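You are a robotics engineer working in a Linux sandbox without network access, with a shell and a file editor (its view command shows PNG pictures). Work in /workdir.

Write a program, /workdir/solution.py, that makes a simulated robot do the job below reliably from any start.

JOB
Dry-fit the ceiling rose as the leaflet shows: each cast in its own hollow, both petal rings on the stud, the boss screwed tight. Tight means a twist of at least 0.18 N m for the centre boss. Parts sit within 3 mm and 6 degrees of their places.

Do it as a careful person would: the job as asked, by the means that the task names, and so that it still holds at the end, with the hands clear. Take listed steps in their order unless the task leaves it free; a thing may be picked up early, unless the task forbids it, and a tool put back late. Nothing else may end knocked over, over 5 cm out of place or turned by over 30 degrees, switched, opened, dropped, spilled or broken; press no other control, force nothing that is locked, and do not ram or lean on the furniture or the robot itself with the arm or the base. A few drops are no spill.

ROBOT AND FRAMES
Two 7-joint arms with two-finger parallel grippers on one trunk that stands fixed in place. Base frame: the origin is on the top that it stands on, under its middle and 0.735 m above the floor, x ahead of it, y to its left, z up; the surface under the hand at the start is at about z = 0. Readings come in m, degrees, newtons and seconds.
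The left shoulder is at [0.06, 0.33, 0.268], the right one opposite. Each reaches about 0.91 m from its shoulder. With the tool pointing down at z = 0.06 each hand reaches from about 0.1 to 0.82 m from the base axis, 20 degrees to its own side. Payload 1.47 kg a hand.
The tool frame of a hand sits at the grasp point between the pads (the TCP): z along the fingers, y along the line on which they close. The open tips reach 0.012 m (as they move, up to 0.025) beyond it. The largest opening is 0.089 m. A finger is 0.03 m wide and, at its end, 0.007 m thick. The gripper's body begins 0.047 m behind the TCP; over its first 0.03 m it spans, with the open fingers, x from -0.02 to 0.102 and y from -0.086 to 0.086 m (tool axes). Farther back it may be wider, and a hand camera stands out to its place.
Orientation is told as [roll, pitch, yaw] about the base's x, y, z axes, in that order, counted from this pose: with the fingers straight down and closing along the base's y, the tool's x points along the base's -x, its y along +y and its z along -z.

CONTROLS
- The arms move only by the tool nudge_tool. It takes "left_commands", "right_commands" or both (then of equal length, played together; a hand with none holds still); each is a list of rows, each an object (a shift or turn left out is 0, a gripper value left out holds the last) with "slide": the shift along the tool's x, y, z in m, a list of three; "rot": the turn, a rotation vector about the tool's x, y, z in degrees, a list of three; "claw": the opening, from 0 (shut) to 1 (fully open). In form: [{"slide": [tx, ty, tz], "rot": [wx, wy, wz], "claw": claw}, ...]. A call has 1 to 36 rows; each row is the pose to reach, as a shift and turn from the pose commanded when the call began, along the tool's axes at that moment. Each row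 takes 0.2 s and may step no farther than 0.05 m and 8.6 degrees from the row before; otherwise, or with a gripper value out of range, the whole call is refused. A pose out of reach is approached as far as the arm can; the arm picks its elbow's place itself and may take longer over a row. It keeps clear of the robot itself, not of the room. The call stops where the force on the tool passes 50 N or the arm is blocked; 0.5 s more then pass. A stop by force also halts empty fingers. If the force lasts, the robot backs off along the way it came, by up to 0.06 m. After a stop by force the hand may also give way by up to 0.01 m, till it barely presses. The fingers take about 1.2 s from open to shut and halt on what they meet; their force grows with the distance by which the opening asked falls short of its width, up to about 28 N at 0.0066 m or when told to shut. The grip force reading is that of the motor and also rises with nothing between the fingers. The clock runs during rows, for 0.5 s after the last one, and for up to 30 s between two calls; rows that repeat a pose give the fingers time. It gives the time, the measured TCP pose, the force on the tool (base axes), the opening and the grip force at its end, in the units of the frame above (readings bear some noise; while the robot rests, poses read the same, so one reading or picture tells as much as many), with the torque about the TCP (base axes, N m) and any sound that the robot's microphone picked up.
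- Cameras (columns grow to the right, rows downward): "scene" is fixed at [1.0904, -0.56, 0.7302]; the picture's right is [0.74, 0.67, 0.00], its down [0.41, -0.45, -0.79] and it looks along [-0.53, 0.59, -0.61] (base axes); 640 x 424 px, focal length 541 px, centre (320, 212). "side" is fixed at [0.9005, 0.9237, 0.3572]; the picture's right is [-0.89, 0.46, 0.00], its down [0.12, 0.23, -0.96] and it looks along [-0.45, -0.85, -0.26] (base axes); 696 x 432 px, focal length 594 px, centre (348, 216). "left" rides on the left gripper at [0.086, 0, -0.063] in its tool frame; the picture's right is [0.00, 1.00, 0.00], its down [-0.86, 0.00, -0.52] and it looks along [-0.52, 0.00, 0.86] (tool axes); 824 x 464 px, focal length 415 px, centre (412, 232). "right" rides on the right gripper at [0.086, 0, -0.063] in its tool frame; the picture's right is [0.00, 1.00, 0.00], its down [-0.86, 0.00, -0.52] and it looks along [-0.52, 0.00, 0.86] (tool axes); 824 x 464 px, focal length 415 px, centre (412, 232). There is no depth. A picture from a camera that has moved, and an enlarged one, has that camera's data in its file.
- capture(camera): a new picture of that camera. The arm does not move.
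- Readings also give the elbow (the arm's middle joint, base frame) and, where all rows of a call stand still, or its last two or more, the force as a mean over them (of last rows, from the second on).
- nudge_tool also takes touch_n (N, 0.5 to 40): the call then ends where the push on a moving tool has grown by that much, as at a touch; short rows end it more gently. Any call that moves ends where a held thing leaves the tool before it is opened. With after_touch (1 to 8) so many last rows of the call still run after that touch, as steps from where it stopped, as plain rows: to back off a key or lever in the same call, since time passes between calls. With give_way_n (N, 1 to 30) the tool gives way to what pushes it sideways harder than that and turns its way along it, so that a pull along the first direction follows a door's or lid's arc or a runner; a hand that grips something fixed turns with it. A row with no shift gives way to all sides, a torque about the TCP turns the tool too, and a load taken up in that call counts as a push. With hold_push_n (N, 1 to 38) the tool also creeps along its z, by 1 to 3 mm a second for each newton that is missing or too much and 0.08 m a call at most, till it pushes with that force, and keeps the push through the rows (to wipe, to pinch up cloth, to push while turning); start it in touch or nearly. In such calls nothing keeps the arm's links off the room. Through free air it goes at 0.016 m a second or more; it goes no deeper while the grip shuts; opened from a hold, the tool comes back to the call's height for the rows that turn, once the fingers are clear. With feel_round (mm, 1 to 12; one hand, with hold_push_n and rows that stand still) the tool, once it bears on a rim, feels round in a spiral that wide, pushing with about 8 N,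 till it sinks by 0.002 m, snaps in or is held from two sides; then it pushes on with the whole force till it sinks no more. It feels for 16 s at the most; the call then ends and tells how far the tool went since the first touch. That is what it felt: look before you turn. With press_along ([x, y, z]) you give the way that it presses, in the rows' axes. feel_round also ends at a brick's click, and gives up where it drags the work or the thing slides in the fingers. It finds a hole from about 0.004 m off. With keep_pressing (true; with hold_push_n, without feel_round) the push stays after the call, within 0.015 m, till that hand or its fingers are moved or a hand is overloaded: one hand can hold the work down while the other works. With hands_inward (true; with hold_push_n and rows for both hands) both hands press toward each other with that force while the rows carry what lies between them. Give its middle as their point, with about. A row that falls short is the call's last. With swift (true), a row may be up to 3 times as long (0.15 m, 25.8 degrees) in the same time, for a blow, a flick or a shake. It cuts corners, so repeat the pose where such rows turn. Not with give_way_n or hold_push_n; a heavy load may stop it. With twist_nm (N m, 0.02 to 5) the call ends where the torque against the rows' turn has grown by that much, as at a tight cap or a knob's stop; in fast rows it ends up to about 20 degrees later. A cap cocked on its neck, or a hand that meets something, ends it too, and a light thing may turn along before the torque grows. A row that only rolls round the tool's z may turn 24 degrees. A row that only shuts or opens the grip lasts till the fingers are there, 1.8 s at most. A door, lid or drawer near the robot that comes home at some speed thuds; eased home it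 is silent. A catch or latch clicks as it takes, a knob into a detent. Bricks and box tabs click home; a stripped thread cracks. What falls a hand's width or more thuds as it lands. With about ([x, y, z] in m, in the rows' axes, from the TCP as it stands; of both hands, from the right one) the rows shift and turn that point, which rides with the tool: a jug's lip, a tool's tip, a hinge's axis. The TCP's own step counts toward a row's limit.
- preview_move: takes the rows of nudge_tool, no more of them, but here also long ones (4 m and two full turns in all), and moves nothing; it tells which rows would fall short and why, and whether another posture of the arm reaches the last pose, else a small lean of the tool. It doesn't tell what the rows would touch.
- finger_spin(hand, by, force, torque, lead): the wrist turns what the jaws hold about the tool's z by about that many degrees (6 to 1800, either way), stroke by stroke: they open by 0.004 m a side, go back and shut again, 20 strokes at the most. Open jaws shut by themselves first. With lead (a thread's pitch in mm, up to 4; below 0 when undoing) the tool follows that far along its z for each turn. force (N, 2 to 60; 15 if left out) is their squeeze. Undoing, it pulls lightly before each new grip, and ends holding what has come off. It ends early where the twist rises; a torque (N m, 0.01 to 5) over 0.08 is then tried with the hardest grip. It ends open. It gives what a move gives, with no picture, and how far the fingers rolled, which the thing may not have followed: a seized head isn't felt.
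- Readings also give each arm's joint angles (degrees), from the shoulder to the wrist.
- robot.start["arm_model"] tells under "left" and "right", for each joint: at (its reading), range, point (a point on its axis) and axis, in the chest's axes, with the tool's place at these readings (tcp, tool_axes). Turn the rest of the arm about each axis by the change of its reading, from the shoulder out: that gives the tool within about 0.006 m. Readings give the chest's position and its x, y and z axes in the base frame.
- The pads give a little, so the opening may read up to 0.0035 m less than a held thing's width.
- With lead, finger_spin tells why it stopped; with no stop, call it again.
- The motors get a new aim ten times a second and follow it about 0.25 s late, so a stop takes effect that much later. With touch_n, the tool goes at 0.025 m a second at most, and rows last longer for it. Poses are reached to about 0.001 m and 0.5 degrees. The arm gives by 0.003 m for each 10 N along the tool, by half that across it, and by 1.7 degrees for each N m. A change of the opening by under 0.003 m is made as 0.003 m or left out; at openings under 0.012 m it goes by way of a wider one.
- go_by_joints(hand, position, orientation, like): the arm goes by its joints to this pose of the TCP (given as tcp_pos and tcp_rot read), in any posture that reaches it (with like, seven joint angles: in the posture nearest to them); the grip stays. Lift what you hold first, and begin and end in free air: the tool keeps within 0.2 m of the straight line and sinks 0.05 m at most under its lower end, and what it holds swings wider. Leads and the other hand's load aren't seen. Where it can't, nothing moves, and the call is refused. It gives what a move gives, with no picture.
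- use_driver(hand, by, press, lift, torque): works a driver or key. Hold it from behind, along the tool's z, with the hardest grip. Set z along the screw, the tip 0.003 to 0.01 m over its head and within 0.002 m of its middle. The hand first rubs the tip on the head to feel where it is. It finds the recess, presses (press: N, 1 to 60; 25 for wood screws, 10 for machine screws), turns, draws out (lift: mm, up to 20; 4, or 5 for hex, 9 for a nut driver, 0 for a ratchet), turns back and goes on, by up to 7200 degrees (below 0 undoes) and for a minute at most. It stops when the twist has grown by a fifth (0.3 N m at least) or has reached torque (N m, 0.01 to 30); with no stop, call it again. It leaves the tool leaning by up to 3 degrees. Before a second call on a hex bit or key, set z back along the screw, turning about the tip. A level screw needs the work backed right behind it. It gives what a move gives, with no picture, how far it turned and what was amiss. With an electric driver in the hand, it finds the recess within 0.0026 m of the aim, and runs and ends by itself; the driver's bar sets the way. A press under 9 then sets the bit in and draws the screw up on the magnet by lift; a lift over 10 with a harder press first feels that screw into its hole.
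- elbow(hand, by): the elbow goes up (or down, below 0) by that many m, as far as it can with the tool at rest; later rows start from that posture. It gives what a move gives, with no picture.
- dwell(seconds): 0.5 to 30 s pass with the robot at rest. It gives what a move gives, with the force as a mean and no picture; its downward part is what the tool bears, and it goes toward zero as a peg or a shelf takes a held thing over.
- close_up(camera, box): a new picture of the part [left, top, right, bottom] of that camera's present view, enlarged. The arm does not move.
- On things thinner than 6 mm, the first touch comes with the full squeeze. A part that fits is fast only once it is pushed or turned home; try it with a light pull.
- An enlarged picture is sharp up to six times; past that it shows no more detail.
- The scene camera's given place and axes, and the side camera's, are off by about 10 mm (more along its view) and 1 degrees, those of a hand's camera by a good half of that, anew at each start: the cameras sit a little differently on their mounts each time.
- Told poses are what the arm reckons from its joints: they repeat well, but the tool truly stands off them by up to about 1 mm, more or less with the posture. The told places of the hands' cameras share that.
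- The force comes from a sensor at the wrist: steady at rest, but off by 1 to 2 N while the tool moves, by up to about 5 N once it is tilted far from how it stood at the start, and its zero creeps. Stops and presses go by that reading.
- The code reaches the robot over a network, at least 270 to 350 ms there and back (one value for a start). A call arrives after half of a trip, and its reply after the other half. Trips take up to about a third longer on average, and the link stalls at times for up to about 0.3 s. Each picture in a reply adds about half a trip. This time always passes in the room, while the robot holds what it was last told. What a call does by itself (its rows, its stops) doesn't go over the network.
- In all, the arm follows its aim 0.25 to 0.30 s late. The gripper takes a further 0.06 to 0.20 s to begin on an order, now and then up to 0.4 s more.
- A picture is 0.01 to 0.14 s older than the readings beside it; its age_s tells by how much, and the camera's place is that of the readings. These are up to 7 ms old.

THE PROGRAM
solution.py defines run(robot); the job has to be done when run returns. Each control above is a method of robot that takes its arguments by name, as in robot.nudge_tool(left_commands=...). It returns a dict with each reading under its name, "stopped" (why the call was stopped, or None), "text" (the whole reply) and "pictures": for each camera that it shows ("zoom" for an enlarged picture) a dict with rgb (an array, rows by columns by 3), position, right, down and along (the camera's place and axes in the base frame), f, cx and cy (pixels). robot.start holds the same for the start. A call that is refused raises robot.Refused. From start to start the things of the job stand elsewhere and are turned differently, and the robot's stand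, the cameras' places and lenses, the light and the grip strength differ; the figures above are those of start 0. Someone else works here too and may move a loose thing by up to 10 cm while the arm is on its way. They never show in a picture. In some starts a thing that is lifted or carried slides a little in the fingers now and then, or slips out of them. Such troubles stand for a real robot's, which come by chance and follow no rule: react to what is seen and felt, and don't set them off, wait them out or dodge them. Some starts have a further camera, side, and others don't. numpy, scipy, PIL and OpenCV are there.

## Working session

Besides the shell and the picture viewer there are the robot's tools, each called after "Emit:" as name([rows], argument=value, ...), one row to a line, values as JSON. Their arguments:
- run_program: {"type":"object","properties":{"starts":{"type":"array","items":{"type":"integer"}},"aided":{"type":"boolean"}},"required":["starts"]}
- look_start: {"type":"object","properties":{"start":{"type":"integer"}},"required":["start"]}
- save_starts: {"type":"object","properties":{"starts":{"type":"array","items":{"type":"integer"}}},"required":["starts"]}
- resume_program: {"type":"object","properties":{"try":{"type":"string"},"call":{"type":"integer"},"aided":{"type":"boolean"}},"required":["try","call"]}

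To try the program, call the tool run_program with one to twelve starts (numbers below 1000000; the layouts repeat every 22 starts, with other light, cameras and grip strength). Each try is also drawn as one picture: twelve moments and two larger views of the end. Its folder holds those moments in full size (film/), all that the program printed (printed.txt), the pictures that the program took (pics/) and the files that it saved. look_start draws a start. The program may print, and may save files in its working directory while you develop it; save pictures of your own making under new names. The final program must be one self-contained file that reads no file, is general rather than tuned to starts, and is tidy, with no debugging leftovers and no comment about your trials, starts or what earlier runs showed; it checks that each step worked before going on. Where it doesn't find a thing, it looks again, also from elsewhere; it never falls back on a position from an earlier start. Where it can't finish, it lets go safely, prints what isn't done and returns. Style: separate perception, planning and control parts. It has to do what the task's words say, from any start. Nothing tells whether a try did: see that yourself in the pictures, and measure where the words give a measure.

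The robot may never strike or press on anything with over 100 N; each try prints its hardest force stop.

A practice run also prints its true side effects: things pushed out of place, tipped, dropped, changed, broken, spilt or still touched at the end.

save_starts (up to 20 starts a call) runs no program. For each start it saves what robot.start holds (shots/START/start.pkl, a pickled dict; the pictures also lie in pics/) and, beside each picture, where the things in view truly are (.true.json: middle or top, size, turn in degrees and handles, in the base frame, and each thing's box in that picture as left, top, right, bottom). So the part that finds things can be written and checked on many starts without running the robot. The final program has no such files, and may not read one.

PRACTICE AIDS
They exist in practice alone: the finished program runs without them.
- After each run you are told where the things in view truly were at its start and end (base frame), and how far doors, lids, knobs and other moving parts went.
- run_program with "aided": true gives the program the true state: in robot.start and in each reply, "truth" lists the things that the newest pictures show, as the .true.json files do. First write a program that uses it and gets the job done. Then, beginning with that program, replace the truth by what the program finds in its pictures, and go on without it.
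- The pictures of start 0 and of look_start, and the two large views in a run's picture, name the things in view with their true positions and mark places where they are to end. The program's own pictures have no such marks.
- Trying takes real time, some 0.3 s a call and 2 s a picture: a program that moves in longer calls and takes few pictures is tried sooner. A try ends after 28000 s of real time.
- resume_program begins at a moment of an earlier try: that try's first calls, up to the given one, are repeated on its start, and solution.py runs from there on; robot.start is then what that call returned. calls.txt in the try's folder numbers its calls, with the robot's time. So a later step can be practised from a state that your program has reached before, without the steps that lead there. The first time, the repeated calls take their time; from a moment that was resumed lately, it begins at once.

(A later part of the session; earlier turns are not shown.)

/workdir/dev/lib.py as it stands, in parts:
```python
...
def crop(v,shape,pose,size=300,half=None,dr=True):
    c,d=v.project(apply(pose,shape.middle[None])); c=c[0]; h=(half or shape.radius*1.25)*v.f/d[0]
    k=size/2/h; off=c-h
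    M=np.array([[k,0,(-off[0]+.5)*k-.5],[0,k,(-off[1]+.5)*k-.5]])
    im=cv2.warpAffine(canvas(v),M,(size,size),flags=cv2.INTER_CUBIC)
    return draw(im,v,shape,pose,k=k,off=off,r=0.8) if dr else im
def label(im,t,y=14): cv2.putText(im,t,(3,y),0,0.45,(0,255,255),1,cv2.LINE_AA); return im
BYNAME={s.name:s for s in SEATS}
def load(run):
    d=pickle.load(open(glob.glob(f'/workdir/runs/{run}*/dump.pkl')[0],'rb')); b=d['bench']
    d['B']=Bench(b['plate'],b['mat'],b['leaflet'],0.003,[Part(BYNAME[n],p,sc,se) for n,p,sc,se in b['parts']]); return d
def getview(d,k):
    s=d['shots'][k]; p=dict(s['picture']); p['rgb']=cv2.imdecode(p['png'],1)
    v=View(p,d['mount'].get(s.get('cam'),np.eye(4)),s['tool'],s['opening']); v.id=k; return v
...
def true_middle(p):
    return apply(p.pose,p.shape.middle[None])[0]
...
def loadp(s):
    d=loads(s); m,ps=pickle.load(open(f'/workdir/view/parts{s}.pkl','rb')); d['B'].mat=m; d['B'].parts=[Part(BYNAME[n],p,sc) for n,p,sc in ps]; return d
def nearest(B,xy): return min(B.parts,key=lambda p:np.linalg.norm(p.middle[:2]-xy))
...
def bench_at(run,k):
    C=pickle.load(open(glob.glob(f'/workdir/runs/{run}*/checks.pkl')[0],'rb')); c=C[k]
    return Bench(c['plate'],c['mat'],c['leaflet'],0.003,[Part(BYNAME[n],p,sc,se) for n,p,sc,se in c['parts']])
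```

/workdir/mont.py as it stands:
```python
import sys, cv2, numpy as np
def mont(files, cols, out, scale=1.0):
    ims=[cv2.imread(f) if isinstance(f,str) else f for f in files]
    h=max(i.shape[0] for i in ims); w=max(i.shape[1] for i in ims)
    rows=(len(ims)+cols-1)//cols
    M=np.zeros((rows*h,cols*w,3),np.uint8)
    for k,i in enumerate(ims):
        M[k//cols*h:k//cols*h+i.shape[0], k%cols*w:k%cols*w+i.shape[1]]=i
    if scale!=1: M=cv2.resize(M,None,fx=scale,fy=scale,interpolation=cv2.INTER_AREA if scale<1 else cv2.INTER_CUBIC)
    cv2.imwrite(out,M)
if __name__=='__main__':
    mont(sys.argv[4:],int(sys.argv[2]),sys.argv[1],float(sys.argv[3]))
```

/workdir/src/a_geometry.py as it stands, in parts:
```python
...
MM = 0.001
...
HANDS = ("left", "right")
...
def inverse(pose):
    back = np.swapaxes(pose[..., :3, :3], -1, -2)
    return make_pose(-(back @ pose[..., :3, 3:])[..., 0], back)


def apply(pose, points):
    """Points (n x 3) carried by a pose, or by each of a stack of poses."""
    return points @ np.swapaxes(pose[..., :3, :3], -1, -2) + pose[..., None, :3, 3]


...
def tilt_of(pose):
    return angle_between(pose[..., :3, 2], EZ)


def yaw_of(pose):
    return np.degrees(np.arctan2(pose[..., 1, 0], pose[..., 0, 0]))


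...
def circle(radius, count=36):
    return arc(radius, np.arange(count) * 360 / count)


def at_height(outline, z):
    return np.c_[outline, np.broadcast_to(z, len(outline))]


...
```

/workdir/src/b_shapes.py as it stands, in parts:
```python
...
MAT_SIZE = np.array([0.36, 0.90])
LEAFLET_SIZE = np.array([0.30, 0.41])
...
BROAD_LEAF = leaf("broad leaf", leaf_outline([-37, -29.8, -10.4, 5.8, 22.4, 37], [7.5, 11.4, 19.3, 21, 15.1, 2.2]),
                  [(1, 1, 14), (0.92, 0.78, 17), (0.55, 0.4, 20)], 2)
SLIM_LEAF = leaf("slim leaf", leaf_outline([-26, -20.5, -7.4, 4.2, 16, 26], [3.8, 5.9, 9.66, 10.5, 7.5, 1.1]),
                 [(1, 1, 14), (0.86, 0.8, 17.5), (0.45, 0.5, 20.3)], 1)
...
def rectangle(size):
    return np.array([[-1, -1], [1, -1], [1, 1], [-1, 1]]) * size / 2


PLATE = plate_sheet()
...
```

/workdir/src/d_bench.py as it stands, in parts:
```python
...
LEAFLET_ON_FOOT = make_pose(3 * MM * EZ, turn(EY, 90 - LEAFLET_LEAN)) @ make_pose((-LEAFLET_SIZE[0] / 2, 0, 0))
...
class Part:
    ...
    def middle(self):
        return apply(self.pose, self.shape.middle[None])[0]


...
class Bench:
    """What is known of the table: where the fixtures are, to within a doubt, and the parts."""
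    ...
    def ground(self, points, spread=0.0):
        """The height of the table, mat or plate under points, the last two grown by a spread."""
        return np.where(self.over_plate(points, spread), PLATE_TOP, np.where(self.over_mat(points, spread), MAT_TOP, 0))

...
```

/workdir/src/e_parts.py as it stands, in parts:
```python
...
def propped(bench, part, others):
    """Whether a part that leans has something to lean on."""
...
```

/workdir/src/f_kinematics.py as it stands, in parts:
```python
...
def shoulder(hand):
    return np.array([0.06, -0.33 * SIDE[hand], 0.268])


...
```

View /workdir/view/a.png

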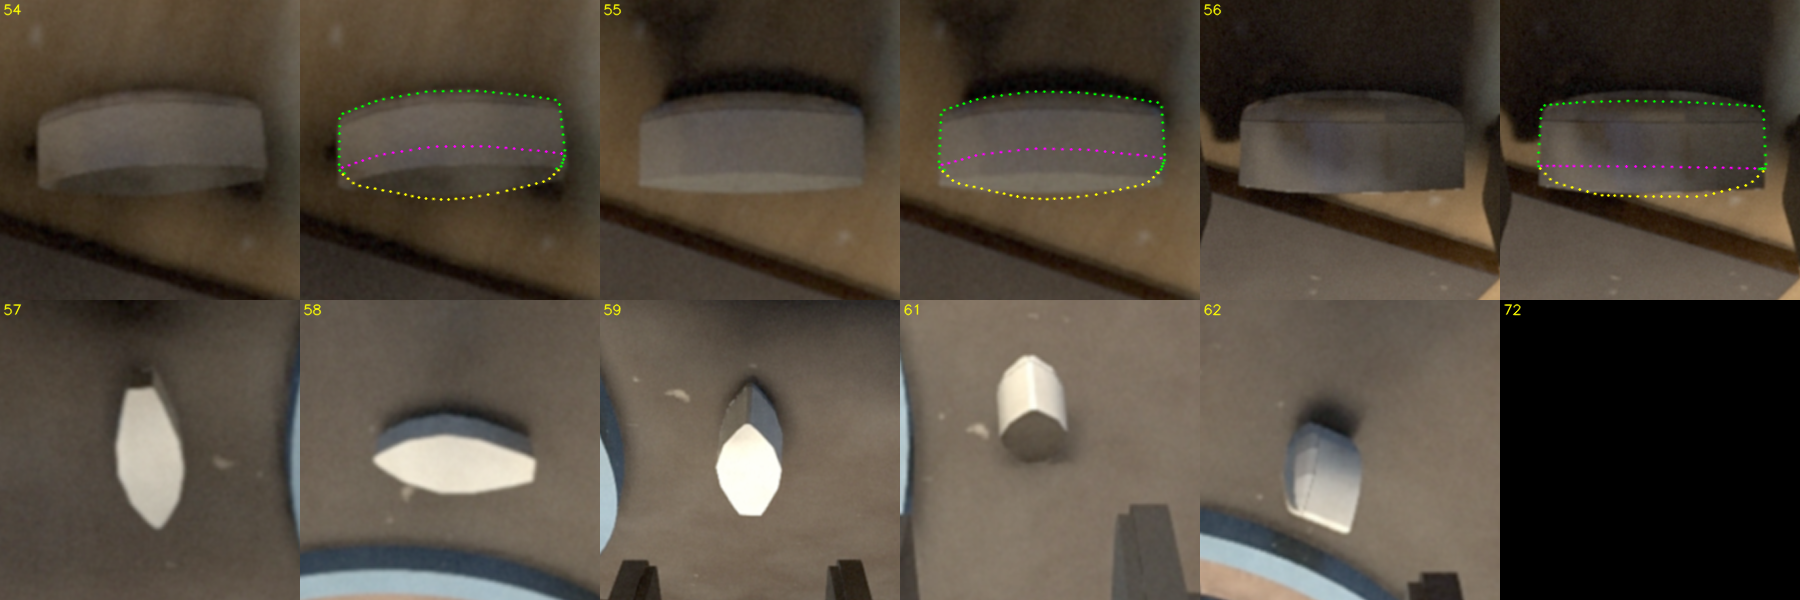

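```bash
cd /workdir && cat > dev/t31.py <<'E'
exec(open('/workdir/dev/lib.py').read())
d=load('026_start11'); B=bench_at('026_start11',167)
M={vid:(name,pose) for vid,name,pose,pl in d['marks']}
p=nearest(B,np.array([.28,.24]))
for pose in (p.pose,M[54][1],M[55][1]):
    part=Part(SLIM_LEAF,pose)
    bottom = apply(part.pose, part.shape.points[part.shape.points[:, 2] == 0]); under=B.ground(bottom,2*MM)
    print(tilt_of(pose),propped(B,part,[]),under.max(),bottom[:,2].min(),apply(inverse(B.mat),part.middle[None]))
for q in B.parts: print(q.shape.name,np.round(q.middle,3),round(tilt_of(q.pose)),round(q.score,2))
E
python dev/t31.py; for s in 1 3 4 5 9 10 15; do echo == $s; ./lg 026_start$s 'plate fit\|CHECK\|SEEN\|FELT' 140| grep -B6 'HITCH' | grep -v 'BETWEEN\|HOME\|^--' ; done
```

```text
54.73946515664706 True 0.0 -0.005443695579746345 [[ 0.1199  0.4835 -0.0001]]
46.91638981241552 True 0.0 -0.0039123938257440444 [[0.1192 0.4823 0.0015]]
41.99052565149179 True 0.0 -0.002908034896182789 [[0.1194 0.4826 0.0025]]
boss [0.156 0.06  0.023] 18 0.65
beaded border [ 0.717 -0.395  0.019] 0 0.67
beaded border [ 0.765 -0.346  0.019] 0 0.67
flower [ 0.869 -0.473  0.019] 0 0.58
flower [ 0.926 -0.326  0.017] 12 0.56
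small petal ring [ 0.23  -0.04   0.016] 0 0.59
slim leaf [0.28  0.242 0.009] 55 0.57
beaded border [ 0.647 -0.56   0.015] 22 0.73
flower [ 0.642 -0.45   0.019] 0 0.66
large petal ring [ 0.29  -0.1    0.016] 0 0.65
beaded border [ 0.813 -0.269  0.019] 0 0.7
flower [ 0.885 -0.41   0.019] 0 0.59
broad leaf [ 0.477 -0.245  0.031] 0 1.0
broad leaf [ 0.476 -0.138  0.031] 0 1.0
broad leaf [ 0.584 -0.245  0.031] 0 1.0
slim leaf [0.698 0.014 0.011] 142 0.47
broad leaf [ 0.584 -0.137  0.031] 0 1.0
slim leaf [ 0.53  -0.118  0.031] 0 1.0
slim leaf [ 0.457 -0.192  0.031] 0 1.0
slim leaf [ 0.603 -0.191  0.031] 0 1.0
== 1
[ 289] PLAN slim leaf [0.6123 0.405  0.0172] tilt 27 sc 0.79 left tilts 27 0 seat 3 open 0.037
[ 291]       TRUE in tool slim leaf cast [ 0.1  0.  24.3] yaw -0.2 tilt 27
[ 296]       TRUE in tool slim leaf cast [-0.5  0.2 24.5] yaw -1.2 tilt 1
[ 296] HOVER plate [-0.1  0.6  0.7  0.2 -0.1 -0. ] held [ 0.7  0.4  0.  -0.  -0.1  1.5] 0.70
[ 300] DOWN short 3.9 lateral [ 0.4767 -0.4541]
[ 312] HITCH the slim leaf would not go home
[ 573] DOWN short -0.1 lateral [0.1591 0.0757]
[ 578] PLAN boss [0.3447 0.365  0.024 ] tilt 0 sc 0.81 left tilts 0 0 seat 0 open 0.043
[ 581] PLAN boss [0.3439 0.3641 0.024 ] tilt 0 sc 0.71 left tilts 0 0 seat 0 open 0.043
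[ 589] HOVER plate [0.  0.3 0.7 0.  0.  0. ] held [ 0.9  0.3 -0.  -0.1  0.2 -0.1] 0.49
[ 589] HITCH the boss has slid in the fingers
== 3
[ 177] PLAN broad leaf [0.491 0.241 0.019] tilt 0 sc 0.69 left tilts 0 0 seat 1 open 0.058
[ 188] PLAN broad leaf [0.4915 0.2401 0.019 ] tilt 0 sc 0.73 left tilts 0 0 seat 1 open 0.058
[ 191] HITCH the broad leaf was not between the fingers
[ 508] DOWN short 1.2 lateral [0.1747 0.1928]
[ 511] PLAN beaded border [ 0.6197 -0.3006  0.019 ] tilt 0 sc 0.45 right tilts 0 0 seat 0 open 0.035
[ 514] PLAN beaded border [ 0.6164 -0.3138  0.019 ] tilt 0 sc 0.57 right tilts 0 0 seat 0 open 0.035
[ 523] HOVER plate [ 1.8  0.  -0.8  0.  -0.   0.3] held [ 1.  -0.9  0.   0.1 -0.1 -2.8] 0.29
[ 523] HITCH the beaded border has slid in the fingers
== 4
[ 187] HOVER plate [-0.4 -0.4 -0.2 -0.   0.1  0. ] held [ 0.5 -0.3 -0.   0.1 -0.   0. ] 0.76
[ 190] DOWN short -0.1 lateral [-0.0956  0.0901]
[ 192] PLAN broad leaf [0.4902 0.0649 0.019 ] tilt 0 sc 0.74 left tilts 0 0 seat 0 open 0.058
[ 194] PLAN broad leaf [0.4891 0.0657 0.019 ] tilt 0 sc 0.80 left tilts 0 0 seat 0 open 0.058
[ 198] HITCH the broad leaf was not between the fingers
[ 202] PLAN broad leaf [0.5157 0.1507 0.019 ] tilt 0 sc 0.81 left tilts 0 0 seat 0 open 0.089
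[ 204] PLAN broad leaf [0.5158 0.151  0.019 ] tilt 0 sc 0.77 left tilts 0 0 seat 0 open 0.089
[ 206]       TRUE in tool broad leaf cast [-0.5  0.3 14.3] yaw 89.6 tilt 0
[ 212]       TRUE in tool broad leaf cast [-0.8  0.8 20.1] yaw 90.1 tilt 0
[ 212] HOVER plate [ 0.3  0.3 -0.1  0.  -0.  -0. ] held [ 3.2  0.4  0.1 -0.  -0.7 -1.3] 0.49
[ 212] HITCH the broad leaf has slid in the fingers
[ 454] PLAN beaded border [ 0.329  -0.4549  0.019 ] tilt 0 sc 0.82 right tilts 0 0 seat 2 open 0.035
[ 456]       TRUE in tool beaded border cast [ 34.5 -15.8  22.4] yaw -74.0 tilt 0
[ 461]       TRUE in tool beaded border cast [ 28.7 -11.8  26.1] yaw -77.0 tilt 5
[ 462] HOVER plate [-0.4 -0.4  0.3  0.1 -0.1  0.1] held [ 0.9  1.6  0.2  1.  -1.   0.2] 0.69
[ 466] DOWN short 5.7 lateral [ 1.1162 -0.0519]
[ 484] HITCH the beaded border would not go home
== 5
[ 213] DOWN short 4.8 lateral [ 0.4152 -0.011 ]
[ 230] PLAN broad leaf [0.4909 0.166  0.019 ] tilt 0 sc 0.61 left tilts 0 0 seat 0 open 0.058
[ 233] PLAN broad leaf [0.4911 0.1655 0.019 ] tilt 0 sc 0.85 left tilts 0 0 seat 0 open 0.058
[ 235]       TRUE in tool broad leaf cast [ 1.2  0.5 20.6] yaw -180.0 tilt 0
[ 239] HITCH the broad leaf slipped out of the fingers
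[ 271] PLAN broad leaf [ 0.5707 -0.0587  0.036 ] tilt 0 sc 0.68 right tilts 0 0 seat 0 open 0.058
[ 273]       TRUE in tool broad leaf cast [-5.9  0.1 25.5] yaw 0.9 tilt 0
[ 277]       TRUE in tool broad leaf cast [-6.5  0.6 25.2] yaw 0.9 tilt 0
[ 277] HOVER plate [-0.7 -0.9 -0.5  0.1 -0.1  0. ] held [-0.2 -0.6  0.   0.   0.2 -0.5] 0.50
[ 282] DOWN short 8.2 lateral [ 1.3392 -0.1148]
[ 295] HITCH the broad leaf would not go home
[ 462] PLAN flower [ 0.3307 -0.5192  0.0176] tilt 36 sc 0.64 right tilts 26 10 seat 0 open 0.046
[ 465]       TRUE in tool flower cast [-12.4   1.5  25.4] yaw 102.4 tilt 33
[ 472]       TRUE in tool flower cast [-12.4   1.2  26.1] yaw 103.2 tilt 3
[ 472] HOVER plate [ 0.5 -0.  -1.   0.   0.   0.3] held [ 1.8 -0.2  0.  -0.   0.7 -0.2] 0.54
[ 476] DOWN short 4.3 lateral [1.3144 0.0537]
[ 492] HITCH the flower would not go home
[ 649] PLAN beaded border [ 0.5476 -0.3341  0.019 ] tilt 0 sc 0.68 right tilts 0 0 seat 2 open 0.035
[ 651] PLAN beaded border [ 0.5484 -0.3335  0.019 ] tilt 0 sc 0.74 right tilts 0 0 seat 2 open 0.035
[ 661]       TRUE in tool beaded border cast [ 31.8 -13.2  25.2] yaw -75.7 tilt 3
[ 661] HOVER plate [0.4 0.2 0.5 0.  0.  0.1] held [-0.4 -0.2  0.2  0.5 -0.8  0.3] 0.70
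[ 664] DOWN short 5.1 lateral [ 0.5661 -0.2307]
[ 681] HITCH the beaded border would not go home
[ 695] PLAN beaded border [0.5522 0.1461 0.019 ] tilt 0 sc 0.69 left tilts 0 0 seat 2 open 0.035
[ 700] PLAN beaded border [0.5524 0.145  0.019 ] tilt 0 sc 0.92 left tilts 0 0 seat 2 open 0.035
[ 702]       TRUE in tool beaded border cast [ 33.5 -13.5  22.5] yaw -74.5 tilt 0
[ 706] HITCH the beaded border slipped out of the fingers
== 9
[ 367] PLAN flower [ 0.4601 -0.6214  0.0178] tilt 31 sc 0.65 right tilts 2 30 seat 2 open 0.046
[ 370]       TRUE in tool flower cast [-14.7  -1.1  27.2] yaw -144.9 tilt 31
[ 376]       TRUE in tool flower cast [-14.    0.2  26.7] yaw -148.8 tilt 2
[ 376] HOVER plate [-0.3  0.   0.2 -0.   0.  -0.1] held [ 1.6  0.4  0.1 -0.1  0.4 -1. ] 0.63
[ 379] DOWN short 4.4 lateral [ 2.4755 -0.1938]
[ 393] HITCH the flower would not go home
[ 411] PLAN flower [ 0.3541 -0.3122  0.0185] tilt 0 sc 0.71 left tilts 0 0 seat 2 open 0.046
[ 413]       TRUE in tool flower cast [ 0.3  0.1 21.2] yaw -104.8 tilt 0
[ 418]       TRUE in tool flower cast [ 0.5 -0.3 24.7] yaw -102.6 tilt 1
[ 418] HOVER plate [ 0.1  1.2  0.1 -0.1  0.   0.2] held [ 2.1  0.   0.1 -0.2  0.2 -0.3] 0.69
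[ 421] DOWN short 7.9 lateral [-0.1107 -0.553 ]
[ 436] HITCH the flower would not go home
[ 508] PLAN beaded border [ 0.3105 -0.537   0.0163] tilt 17 sc 0.81 right tilts 27 20 seat 1 open 0.035
[ 515] PLAN beaded border [ 0.3089 -0.5395  0.0179] tilt 17 sc 0.87 right tilts 28 20 seat 1 open 0.035
[ 522]    REFUSED go_by_joints right go_by_joints was refused: it found no way there; nothing moved [ 26.  21. -20. 102.  14.  68.  35.]
[ 530] HOVER plate [-1.   0.4  0.3  0.  -0.2 -0. ] held [-1.9  1.1  0.1 -0.9  0.7  1.2] 0.78
[ 535] DOWN short 4.0 lateral [-0.588   0.6126]
[ 552] HITCH the beaded border would not go home
[ 572] PLAN beaded border [0.5425 0.0732 0.019 ] tilt 0 sc 0.85 right tilts 0 0 seat 0 open 0.035
[ 575]       TRUE in tool beaded border cast [ 35.5 -13.5  22.4] yaw -73.6 tilt 0
[ 580]       TRUE in tool beaded border cast [ 34.7 -13.5  23.1] yaw -73.7 tilt 0
[ 580] HOVER plate [ 0.7 -0.2  0.1  0.1 -0.1  0.4] held [ 3.4 -0.7  0.1  0.2  0.4 -1.4] 0.86
[ 583] DOWN short 4.5 lateral [-0.0536  0.0555]
[ 601] HITCH the beaded border would not go home
== 10
[ 200]       TRUE in tool broad leaf cast [ 1.5 -0.  20. ] yaw -179.9 tilt 1
[ 200] HOVER plate [ 0.3 -0.1 -0.7 -0.2 -0.1  0. ] held [-1.   0.  -0.1  0.3 -0.5 -0.1] 0.73
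[ 203] DOWN short 0.5 lateral [-0.3581  0.2582]
[ 205] PLAN broad leaf [0.5993 0.1642 0.019 ] tilt 0 sc 0.78 left tilts 0 0 seat 0 open 0.058
[ 208] PLAN broad leaf [0.6011 0.1639 0.019 ] tilt 0 sc 0.88 left tilts 0 0 seat 0 open 0.058
[ 211] HITCH the broad leaf was not between the fingers
[ 351] PLAN flower [ 0.3828 -0.5225  0.0161] tilt 28 sc 0.96 right tilts 28 0 seat 0 open 0.046
[ 354]       TRUE in tool flower cast [-1.4 -0.9 24.4] yaw -110.1 tilt 26
[ 360]       TRUE in tool flower cast [-1.5 -0.7 24.9] yaw -105.3 tilt 2
[ 360] HOVER plate [ 0.2  0.1 -0.4 -0.1 -0.  -0. ] held [1.7 0.  0.  0.1 0.4 0.2] 0.51
[ 363] DOWN short 9.0 lateral [-0.6903 -0.3335]
[ 379] HITCH the flower would not go home
== 15
[ 295] PLAN flower [ 0.4738 -0.4477  0.0185] tilt 0 sc 0.75 right tilts 0 0 seat 3 open 0.046
[ 298]       TRUE in tool flower cast [-0.7 -1.  22.2] yaw 30.5 tilt 0
[ 302]       TRUE in tool flower cast [-0.5 -1.5 26.2] yaw 33.9 tilt 1
[ 302] HOVER plate [ 1.5 -0.4 -0.1 -0.  -0.1 -0.1] held [ 2.4 -0.3  0.   0.1 -0.3  0.2] 0.55
[ 305] DOWN short 9.9 lateral [0.0488 0.7866]
[ 319] HITCH the flower would not go home
```

```bash
cd /workdir && grep -v 'plate fit' runs/026_start5/log.txt | awk '/\[ 21[0-9]\] DOWN/{f=1} f{print} /\[ 271\] PLAN/{exit}' | cut -c1-210 | sed 's/  */ /g' | head -60;  echo; grep -v 'plate fit' runs/026_start5/log.txt | awk '/\[ 702\]/{f=1} f{print; n++} n>22{exit}' | cut -c1-210 | sed 's/  */ /g'
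```

```text
[ 213] DOWN short 4.8 lateral [ 0.4152 -0.011 ]
[ 218] #90 nudge l 4.0s [49, 44, -2, 83, 1, 54, 138] [0.49, -0.1387, 0.0564] op 0.042 26.0 F [-1.8, 1.8, 4.2] {'left_commands': (16, 0, None), 'hold_push_n': 4, 'press_along': [-0.014735619181348865, -0.0015
[ 218] FELT short 4.3 lateral [ 0.3078 -0.0134]
[ 222] #91 nudge l 4.1s [49, 44, -2, 82, 1, 54, 138] [0.4899, -0.1376, 0.0552] op 0.042 25.8 F [-1.5, 3.4, 3.7] {'left_commands': (16, 0, None), 'hold_push_n': 4, 'press_along': [-0.014735619181348865, -0.00
[ 222] FELT short 3.1 lateral [ 1.3915 -0.0978]
[ 227] #92 nudge l 4.0s [49, 44, -2, 83, 1, 54, 138] [0.4901, -0.1382, 0.0524] op 0.042 26.0 F [0.4, 2.5, 2.6] {'left_commands': (16, 0, None), 'hold_push_n': 4, 'press_along': [-0.014735619181348865, -0.001
[ 227] FELT short 0.3 lateral [0.7472 0.0882]
[ 228] #93 nudge l 1.4s [49, 44, -2, 82, 1, 54, 138] [0.4901, -0.1387, 0.0511] op 0.0508 0.1 F [-0.2, 0.2, 0.5] {'left_commands': (1, 0, np.float64(0.5636978579481399))} 
[ 229] #94 nudge l 1.7s [49, 39, -2, 79, 1, 62, 138] [0.4901, -0.1397, 0.1207] op 0.0508 0.0 F [-0.3, 0.3, 0.3] {'left_commands': (4, [-0.0, 0.0, -0.07], None)} 
[ 229] #95 view 32 left
[ 230] HOME broad leaf [ 0. -0.7 0.3 -0.2 0. -0.3] sc 0.83 misfit 0.9
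[ 230] CHECK 95
[ 230] PLAN broad leaf [0.4909 0.166 0.019 ] tilt 0 sc 0.61 left tilts 0 0 seat 0 open 0.058
[ 230] #96 nudge l 1.9s [49, 39, -2, 79, 1, 62, 138] [0.4902, -0.1399, 0.1215] op 0.0577 0.1 F [-0.2, 0.4, 0.7] {'left_commands': (1, 0, np.float64(0.6538895152198422))} 
[ 232] #97 go_by l 3.5s [20, 8, 1, 129, 0, 44, 18] [0.489, 0.1659, 0.1101] op 0.0577 0.0 F [-0.6, 0.1, 0.3] dq [-1. 0. 1.] err [ 0.1 -0.2 0.1] 
[ 232] #98 view 33 left
[ 232] SEEN [ 0.0002 -0.0006 0. ] tilt 0.0 sc 0.85
[ 233] PLAN broad leaf [0.4911 0.1655 0.019 ] tilt 0 sc 0.85 left tilts 0 0 seat 0 open 0.058
[ 234] #99 nudge l 4.4s [20, 17, 1, 131, -1, 33, 20] [0.4889, 0.1655, 0.0396] op 0.0577 0.2 F [-0.5, 0.5, -0.3] {'left_commands': (5, [0.0002, 0.0006, 0.07], None), 'touch_n': 5} 
[ 235] #100 view 34 left
[ 235] TRUE in tool broad leaf cast [ 1.2 0.5 20.6] yaw -180.0 tilt 0
[ 235] BETWEEN [-0.3 -0. -0.3 0.1 -0.6 -0.2] sc 0.84 arrival [-0.0002 -0. -0.0004]
[ 236] #101 nudge l 2.4s [20, 17, 1, 131, -1, 33, 20] [0.4891, 0.1655, 0.0402] op 0.042 25.0 F [-0.4, 0.2, 0.4] {'left_commands': (2, 0, 0)} 
[ 237] #102 nudge l 1.3s [20, 12, 2, 130, -1, 38, 19] [0.4886, 0.1655, 0.0751] op 0.042 25.0 F [-0.6, 0.0, -0.3] {'left_commands': (2, [0.0, 0.0, -0.035], None)} 
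[ 239] #103 go_by l 2.6s [27, 24, 1, 109, 0, 46, -49] [0.5415, 0.0743, 0.0846] op 0.0168 1.4 F [-1.0, -0.4, -0.3] dq [-10. -17. 1.] err [-27. 133.8 -2.4] stopped (left hand): the held thing left the tool
[ 239] HITCH the broad leaf slipped out of the fingers
[ 240] #104 nudge l 2.5s [27, 24, 1, 109, 0, 46, -48] [0.5417, 0.0754, 0.0852] op 0.0887 0.1 F [-0.2, 0.3, -0.4] {'left_commands': (1, 0, 1.0)} 
[ 240] #105 go_by l 1.5s [33, 20, 0, 100, 0, 60, -68] [0.5333, 0.0269, 0.1795] op 0.0887 0.0 F [-0.5, 0.1, 0.3] dq [ 0. -0. -0.] err [ 0.2 -0. -0.1] 
[ 241] #106 view 35 left
[ 242] #107 go_by l 2.8s [0, 39, 0, 82, 43, 90, -131] [0.5887, 0.1553, 0.1577] op 0.0887 0.1 F [-1.3, -0.2, 0.9] dq [-0. 0. 0.] err [ 0.3 -0.2 -0.1] 
[ 243] #108 view 36 left
[ 243] CHECK 108
[ 243] PLAN broad leaf [0.5347 0.1141 0.019 ] tilt 0 sc 0.83 right tilts 0 0 seat 0 open 0.089
[ 245] #109 go_by l 4.6s [-25, -24, 0, 106, 0, 99, 0] [0.3592, 0.4696, 0.4385] op 0.0887 0.1 F [-0.1, 0.4, 0.8] dq [-0. 0. 0.] err [0.1 0.1 0.5] 
[ 246] #110 go_by r 3.3s [44, 45, -1, 72, 0, 62, -12] [0.5415, 0.1222, 0.1042] op 0.0887 0.0 F [-0.4, 0.1, 0.0] dq [ 0. -0. -1.] err [ 0.4 -0.9 0.6] 
[ 247] #111 view 37 right
[ 247] SEEN [-0.0002 0.0014 0. ] tilt 0.0 sc 0.58
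[ 247] PLAN broad leaf [0.5345 0.1155 0.019 ] tilt 0 sc 0.58 right tilts 0 0 seat 0 open 0.089
[ 249] #112 nudge r 5.5s [43, 51, 0, 74, 0, 55, -12] [0.5411, 0.125, 0.0338] op 0.0887 0.1 F [-0.2, 0.0, 0.1] {'right_commands': (5, [0.001, -0.0012, 0.07], None), 'touch_n': 5} 
[ 249] #113 view 38 right
[ 249] TRUE in tool broad leaf cast [-13.1 0.3 14.8] yaw 88.3 tilt 0
[ 249] BETWEEN [ 0.6 0.8 -0.2 -0.5 0.3 1.1] sc 0.68 arrival [0.0004 0.0004 0.0002]
[ 251] #114 nudge r 2.4s [43, 51, 0, 74, 0, 55, -12] [0.5407, 0.1246, 0.0338] op 0.0739 26.2 F [-0.1, 0.0, 0.3] {'right_commands': (2, 0, 0)} 
[ 252] #115 nudge r 1.2s [43, 48, 0, 73, 0, 59, -12] [0.5405, 0.1243, 0.0684] op 0.0739 25.7 F [-0.3, 0.1, -0.8] {'right_commands': (2, [0.0, 0.0, -0.035], None)} 
[ 254] #116 go_by r 3.7s [28, 29, -1, 103, 0, 48, 116] [0.5664, -0.0707, 0.0813] op 0.0739 25.4 F [-0.4, 0.1, -0.5] dq [ 1. 0. -1.] err [-0.2 -0.2 0.7] 
[ 255] #117 view 39 right
[ 255] TRUE in tool broad leaf cast [-10.7 0.3 14.3] yaw 88.6 tilt 0
[ 255] HOVER plate [ 0.9 1.4 -0.3 0. -0.2 -0. ] held [-1.4 -0.5 -0.1 0. 0.1 1.3] 0.60
[ 256] #118 nudge r 1.9s [28, 32, 0, 104, 0, 44, 115] [0.5675, -0.0698, 0.0538] op 0.0739 25.7 F [-0.2, 0.0, -0.3] {'right_commands': (3, [0.0001, -0.0007, 0.0271], None)} 
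[ 257] #119 nudge r 2.0s [28, 32, 0, 104, 0, 44, 115] [0.5677, -0.0708, 0.0502] op 0.0739 25.6 F [-0.2, -0.1, -0.4] {'right_commands': (11, [0.0, 0.0, 0.011], None), 'touch_n': 4} stopped in row 6 (right han
[ 257] DOWN short 4.7 lateral [ 0.208 -0.4666]
[ 261] #120 nudge r 4.1s [28, 32, -1, 104, 0, 43, 115] [0.5673, -0.0702, 0.0458] op 0.0739 25.3 F [-1.2, -1.3, 2.2] {'right_commands': (16, 0, None), 'hold_push_n': 4, 'press_along': [0.0014502219745187919, 
[ 261] FELT short 0.3 lateral [-0.3951 -0.0693]
[ 262] #121 nudge r 1.2s [28, 33, -1, 104, 0, 43, 115] [0.5671, -0.0704, 0.0438] op 0.0821 0.0 F [-0.3, 0.1, 0.1] {'right_commands': (1, 0, np.float64(0.9244644870349491))} 
[ 263] #122 nudge r 1.7s [28, 26, -1, 102, 0, 52, 115] [0.5671, -0.0702, 0.1141] op 0.0821 0.2 F [-0.4, -0.2, -0.2] {'right_commands': (4, [-0.0, 0.0, -0.07], None)} 
[ 264] #123 view 40 right
[ 264] HOME broad leaf [-0.1 1.3 0.2 0.2 -0.1 1.6] sc 0.59 misfit 2.4
[ 264] #124 go_by r 1.9s [24, 19, -1, 98, 0, 62, 103] [0.5761, -0.1056, 0.1907] op 0.0821 0.0 F [0.0, -0.1, 0.0] dq [ 1. -0. -1.] err [ 0.3 -0.1 0.1] 
[ 265] #125 view 41 right
[ 266] #126 go_by r 3.2s [56, 41, -1, 78, -44, 89, 127] [0.521, 0.0235, 0.1688] op 0.0821 0.0 F [-0.2, -0.1, 0.0] dq [ 1. 0. -1.] err [ 0.4 0.4 -0. ] 

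[ 702] #418 nudge l 5.4s [18, 21, 2, 124, -1, 35, -27] [0.5184, 0.1606, 0.0415] op 0.0351 0.0 F [0.0, -0.2, 0.8] {'left_commands': (5, [0.001, 0.0008, 0.07], None), 'touch_n': 5} 
[ 702] #419 view 119 left
[ 702] TRUE in tool beaded border cast [ 33.5 -13.5 22.5] yaw -74.5 tilt 0
[ 702] BETWEEN [-0. 0.3 0.1 0.3 0.1 -0. ] sc 0.91 arrival [-0.0003 -0.0006 0.0001]
[ 704] #420 nudge l 2.4s [18, 21, 2, 124, -1, 35, -27] [0.5184, 0.1608, 0.0414] op 0.0191 26.0 F [-0.1, -0.1, 1.1] {'left_commands': (2, 0, 0)} 
[ 705] #421 nudge l 1.5s [18, 16, 2, 124, -1, 40, -27] [0.5181, 0.1612, 0.0766] op 0.0 14.6 F [-0.1, -0.1, 0.7] {'left_commands': (2, [0.0, 0.0, -0.035], None)} stopped in row 2 (left hand): the held thing l
[ 706] #422 go_by l 1.5s [33, 10, 2, 125, -1, 46, -41] [0.4497, 0.0583, 0.1178] op 0.0 19.2 F [0.0, 0.2, 0.7] dq [-1. -0. 1.] err [-0.4 0.3 0.4] 
[ 706] HITCH the beaded border slipped out of the fingers
[ 707] #423 nudge l 2.2s [33, 10, 2, 125, 0, 46, -42] [0.4501, 0.058, 0.1177] op 0.0884 0.1 F [0.0, 0.0, 0.6] {'left_commands': (1, 0, 1.0)} 
[ 708] #424 go_by l 1.5s [34, 8, 6, 116, -1, 56, -59] [0.4413, 0.0103, 0.1797] op 0.0884 0.1 F [-0.2, -0.2, 0.5] dq [-6. -0. 6.] err [-0. -0.6 0.1] 
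[ 708] #425 view 120 left
[ 709] #426 go_by l 3.1s [3, 22, 0, 108, 45, 82, -136] [0.4968, 0.1397, 0.1584] op 0.0884 0.1 F [-1.3, -0.1, 1.7] dq [-1. -0. 0.] err [0.2 0.2 0.6] 
[ 710] #427 view 121 left
[ 710] CHECK 427
[ 713] #428 go_by l 5.0s [58, 54, -4, 43, 19, 55, -31] [0.4721, -0.3591, 0.2508] op 0.0884 0.0 F [-0.8, 0.4, 1.7] dq [ 2. 0. -4.] err [-0.2 -0.3 0.2] 
[ 713] #429 view 122 left
[ 715] #430 go_by l 3.4s [41, -12, -2, 139, 0, 22, -1] [0.4483, 0.0104, 0.2505] op 0.0884 0.2 F [-0.9, -0.3, 0.9] dq [ 1. -0. -2.] err [ 0.3 0.7 -0.1] 
[ 715] #431 view 123 left
[ 716] #432 go_by l 2.5s [10, 16, -1, 96, -2, 57, 10] [0.6515, 0.2392, 0.2509] op 0.0884 0.0 F [-0.1, 0.1, 0.7] dq [ 0. 0. -1.] err [0.6 0.8 0.3] 
[ 717] #433 view 124 left
[ 718] #434 go_by l 2.5s [49, -16, 2, 133, -2, 52, 12] [0.3354, -0.0003, 0.2507] op 0.0884 0.1 F [0.0, 0.2, 1.4] dq [-2. -0. 2.] err [-0.6 0.1 0.1] 
[ 718] #435 view 125 left
[ 719] #436 go_by l 2.6s [53, 31, 0, 80, -24, 44, 47] [0.5289, -0.2152, 0.2507] op 0.0884 0.1 F [-0.9, 0.0, 1.6] dq [ 0. 0. -0.] err [ 0.7 -0.1 0.1] 
```

```bash
cd /workdir && cat > dev/t30.py <<'E'
exec(open('/workdir/dev/lib.py').read())
d=load('026_start5'); ims=[]
M={vid:(name,pose) for vid,name,pose,pl in d['marks']}
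for vid in (37,39,40,43):
    v=getview(d,vid); n,p=M[vid]; ims+= [label(crop(v,BYNAME[n],p,dr=False,size=400),str(vid)),crop(v,BYNAME[n],p,size=400)]
n,p=M[40]
for vid in (41,42): 
    v=getview(d,vid); ims+=[label(crop(v,BYNAME[n],p,dr=False,size=400),str(vid)),crop(v,BYNAME[n],p,size=400)]
mont(ims,4,'view/a.png')
print([t for t in d['shots'][40]['truth'] if np.linalg.norm(np.array(t['centre'])-p[:3,3])<.03], true_middle(Part(BROAD_LEAF,p)),yaw_of(p))
E
python dev/t30.py
```

```text
[{'name': 'broad leaf cast', 'centre': [0.567, -0.059, 0.031], 'size': [0.074, 0.042, 0.021], 'yaw': 0.0, 'tilt': 0, 'foot_top_z': [0.021, 0.042]}] [ 0.5673 -0.0571  0.0308] 1.6623348240326319
```

View /workdir/view/a.png

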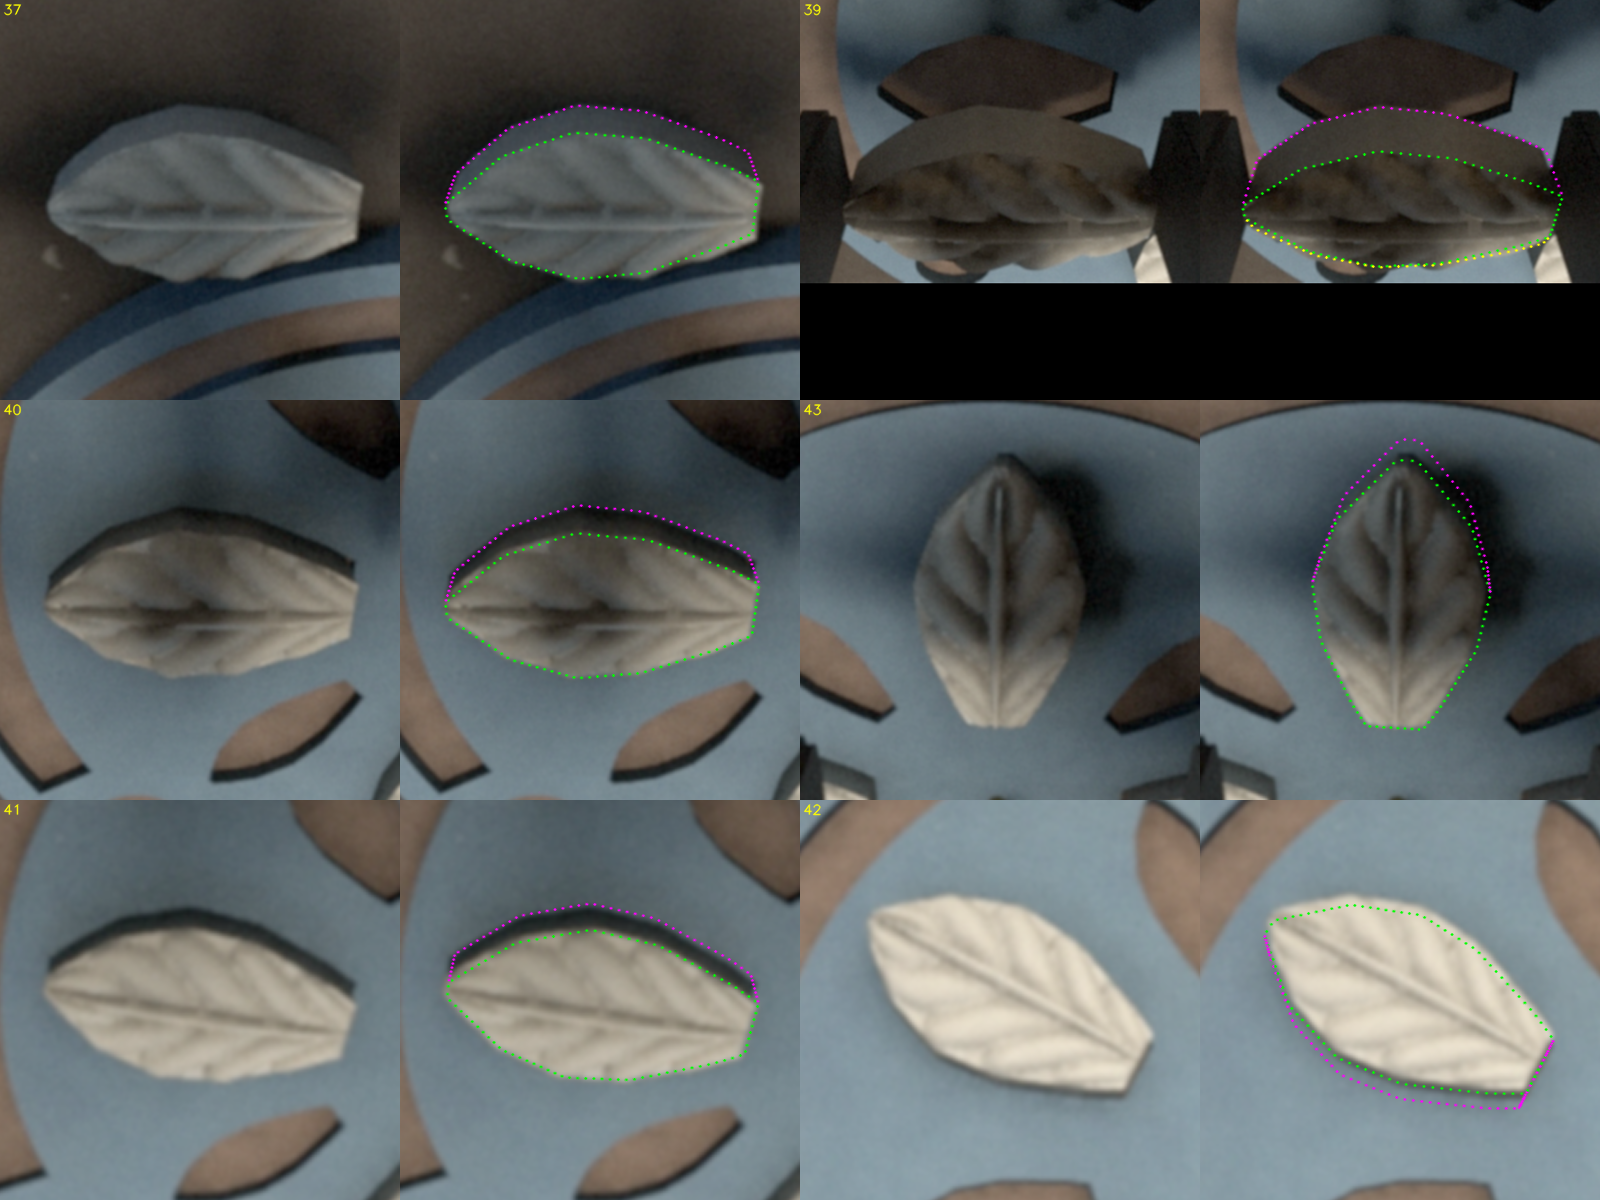

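```bash
cd /workdir && cat > dev/plot.py <<'E'
def topview(B,extra=(),scale=900,x0=-0.1,x1=1.15,y0=-0.85,y1=0.75):
    im=np.full((int((x1-x0)*scale),int((y1-y0)*scale),3),255,np.uint8)
    P=lambda p:np.round(np.c_[(y1-p[:,1])*scale,(x1-p[:,0])*scale]).astype(np.int32)
    cv2.polylines(im,[P(apply(B.mat,at_height(rectangle(MAT_SIZE),0)))],1,(90,90,90))
    for q in P(apply(B.plate,PLATE.points)): cv2.circle(im,tuple(q),1,(255,150,0),-1)
    cv2.polylines(im,[P(apply(B.leaflet@LEAFLET_ON_FOOT,at_height(rectangle(LEAFLET_SIZE),0)))],1,(0,150,0))
    for p in B.parts:
        for q in P(apply(p.pose,p.shape.points)): cv2.circle(im,tuple(q),0,(0,0,0) if tilt_of(p.pose)<3 else (0,0,255),-1)
    for h in HANDS:
        for r in (0.72,0.8,0.875): cv2.circle(im,tuple(P(shoulder(h)[None])[0]),int(r*scale),(200,200,255))
        cv2.circle(im,tuple(P(shoulder(h)[None])[0]),5,(0,0,255),-1)
    for pts,col in extra:
        for q in P(pts): cv2.circle(im,tuple(q),1,col,-1)
    return im
E
cat > dev/t32.py <<'E'
exec(open('/workdir/dev/lib.py').read()); exec(open('/workdir/dev/plot.py').read())
ims=[label(topview(loadp(s)['B'],scale=480),str(s)) for s in (6,11,20,19)]
mont(ims,2,'view/a.png')
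E
python dev/t32.py
```

```text
(no output)
```

View /workdir/view/a.png

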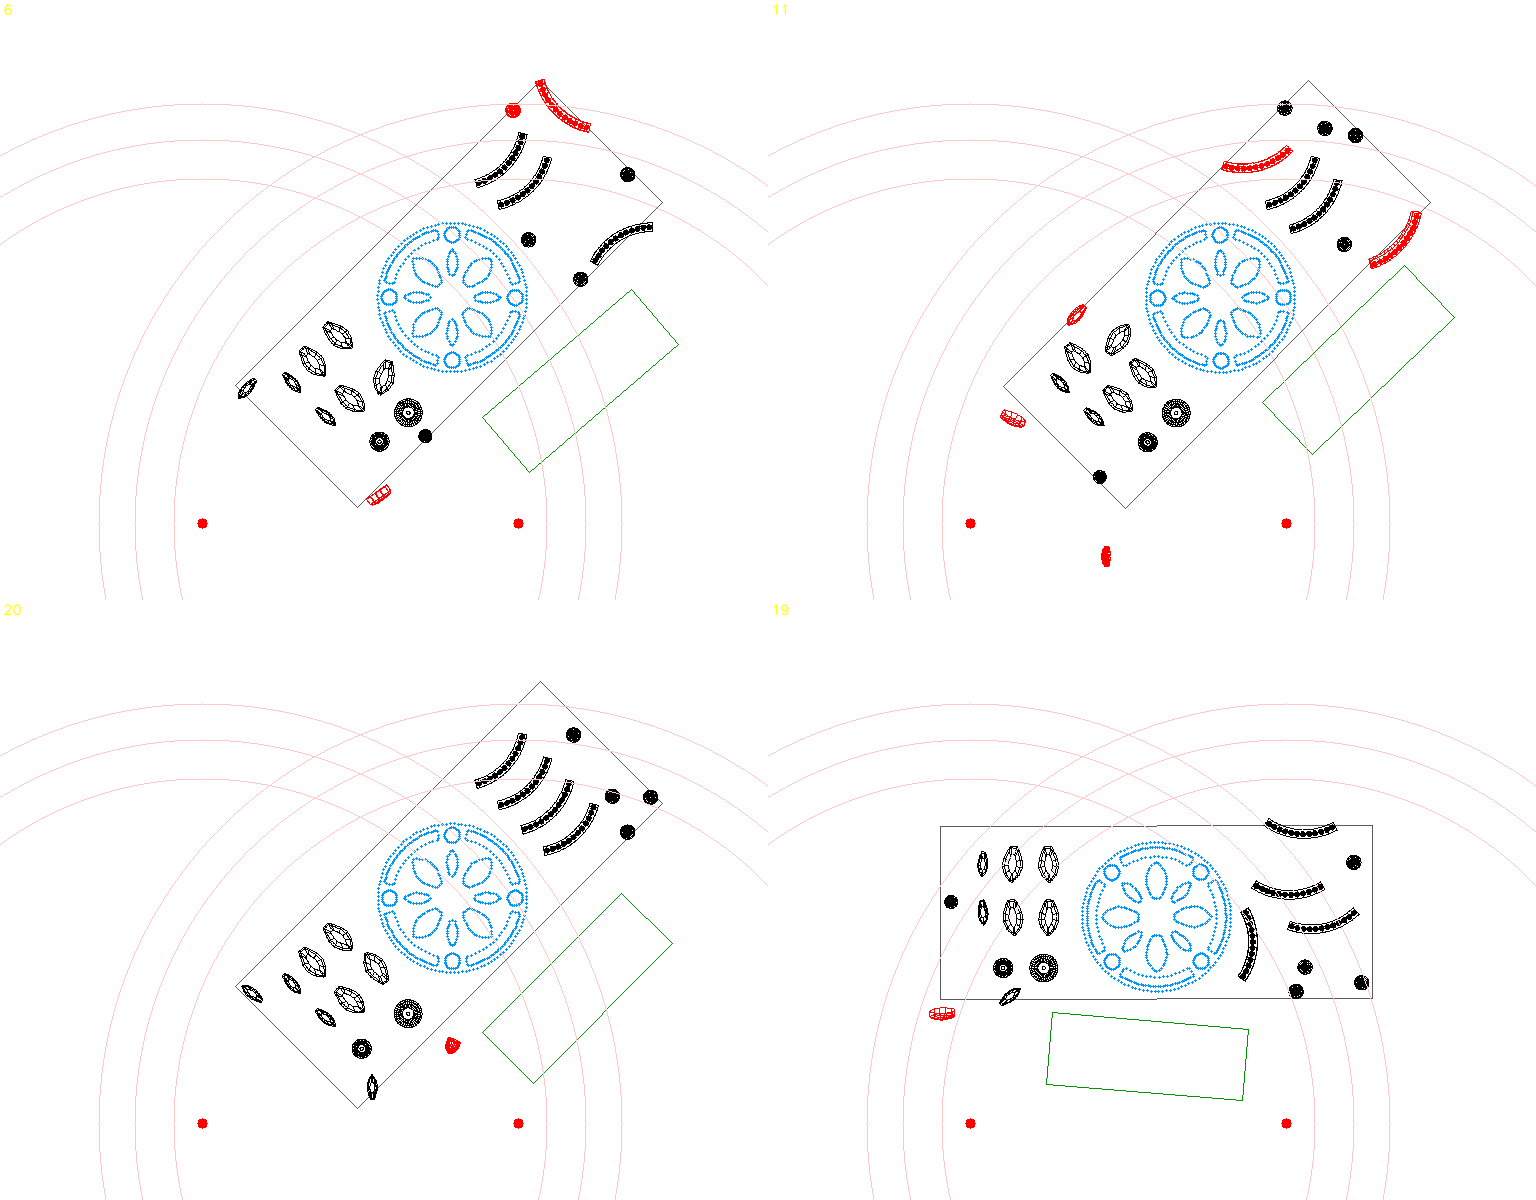

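```bash
cd /workdir && cat > dev/t33.py <<'E'
exec(open('/workdir/dev/lib.py').read())
run=sys.argv[1]; xy=np.array([float(a) for a in sys.argv[2:4]])
d=load(run); C=pickle.load(open(f'runs/{run}/checks.pkl','rb'))
last=None
for k in C:
    B=bench_at(run+'/',k) if False else Bench(C[k]['plate'],C[k]['mat'],C[k]['leaflet'],0.003,[Part(BYNAME[n],p,sc,se) for n,p,sc,se in C[k]['parts']])
    p=nearest(B,xy); s='%s %s t%.0f sc %.2f'%(p.shape.name,np.round(p.middle,3),tilt_of(p.pose),p.score)
    if s!=last: print(k,s)
    last=s
E
python dev/t33.py 026_start3 0.615 -0.335; grep -n 'PLAN\|SEEN' runs/026_start3/log.txt | grep -A4 'border' | tail -22 | cut -c1-140
```

```text
45 beaded border [ 0.549 -0.336  0.019] t0 sc 0.65
279 beaded border [ 0.62  -0.301  0.019] t0 sc 0.45
299 flower [ 0.583 -0.152  0.03 ] t0 sc 1.00
358 flower [ 0.584 -0.153  0.03 ] t0 sc 1.00
372 flower [ 0.584 -0.152  0.03 ] t0 sc 1.00
395 flower [ 0.585 -0.153  0.03 ] t0 sc 1.00
391:[ 443] PLAN beaded border [ 0.4121 -0.3537  0.019 ] tilt 0 sc 0.68 right tilts 0 0 seat 3 open 0.035
395:[ 446] SEEN [-0.0005  0.0021  0.    ] tilt 0.0 sc 0.90
396:[ 447] PLAN beaded border [ 0.4117 -0.3516  0.019 ] tilt 0 sc 0.90 right tilts 0 0 seat 3 open 0.035
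419:[ 467] PLAN beaded border [ 0.4812 -0.3361  0.019 ] tilt 0 sc 0.65 right tilts 0 0 seat 2 open 0.035
423:[ 470] SEEN [-0.0005  0.0026  0.    ] tilt 0.0 sc 0.90
424:[ 471] PLAN beaded border [ 0.4808 -0.3336  0.019 ] tilt 0 sc 0.90 right tilts 0 0 seat 2 open 0.035
445:[ 489] PLAN beaded border [ 0.5495 -0.3357  0.019 ] tilt 0 sc 0.65 right tilts 0 0 seat 1 open 0.035
449:[ 492] SEEN [-0.0009  0.0016  0.    ] tilt 0.0 sc 0.89
450:[ 492] PLAN beaded border [ 0.5486 -0.334   0.019 ] tilt 0 sc 0.89 right tilts 0 0 seat 1 open 0.035
472:[ 511] PLAN beaded border [ 0.6197 -0.3006  0.019 ] tilt 0 sc 0.45 right tilts 0 0 seat 0 open 0.035
476:[ 513] SEEN [-0.0033 -0.0132  0.    ] tilt 0.0 sc 0.57
477:[ 514] PLAN beaded border [ 0.6164 -0.3138  0.019 ] tilt 0 sc 0.57 right tilts 0 0 seat 0 open 0.035
527:[ 581] PLAN beaded border [ 0.4363 -0.2484  0.019 ] tilt 0 sc 0.65 right tilts 0 0 seat 0 open 0.035
533:[ 588] SEEN [0.0001 0.0007 0.    ] tilt 0.0 sc 0.85
534:[ 588] PLAN beaded border [ 0.4365 -0.2477  0.019 ] tilt 0 sc 0.85 right tilts 0 0 seat 0 open 0.035
557:[ 611] PLAN large petal ring [0.3868 0.1758 0.0155] tilt 0 sc 0.53 right tilts 0 0 seat 0 open 0.074
561:[ 614] SEEN [-0.0005 -0.0004  0.    ] tilt 0.0 sc 0.84
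562:[ 616] PLAN large petal ring [0.3862 0.1754 0.0155] tilt 0 sc 0.84 right tilts 0 0 seat 0 open 0.074
581:[ 637] PLAN small petal ring [0.3862 0.2613 0.0155] tilt 0 sc 0.68 right tilts 0 0 seat 0 open 0.056
```

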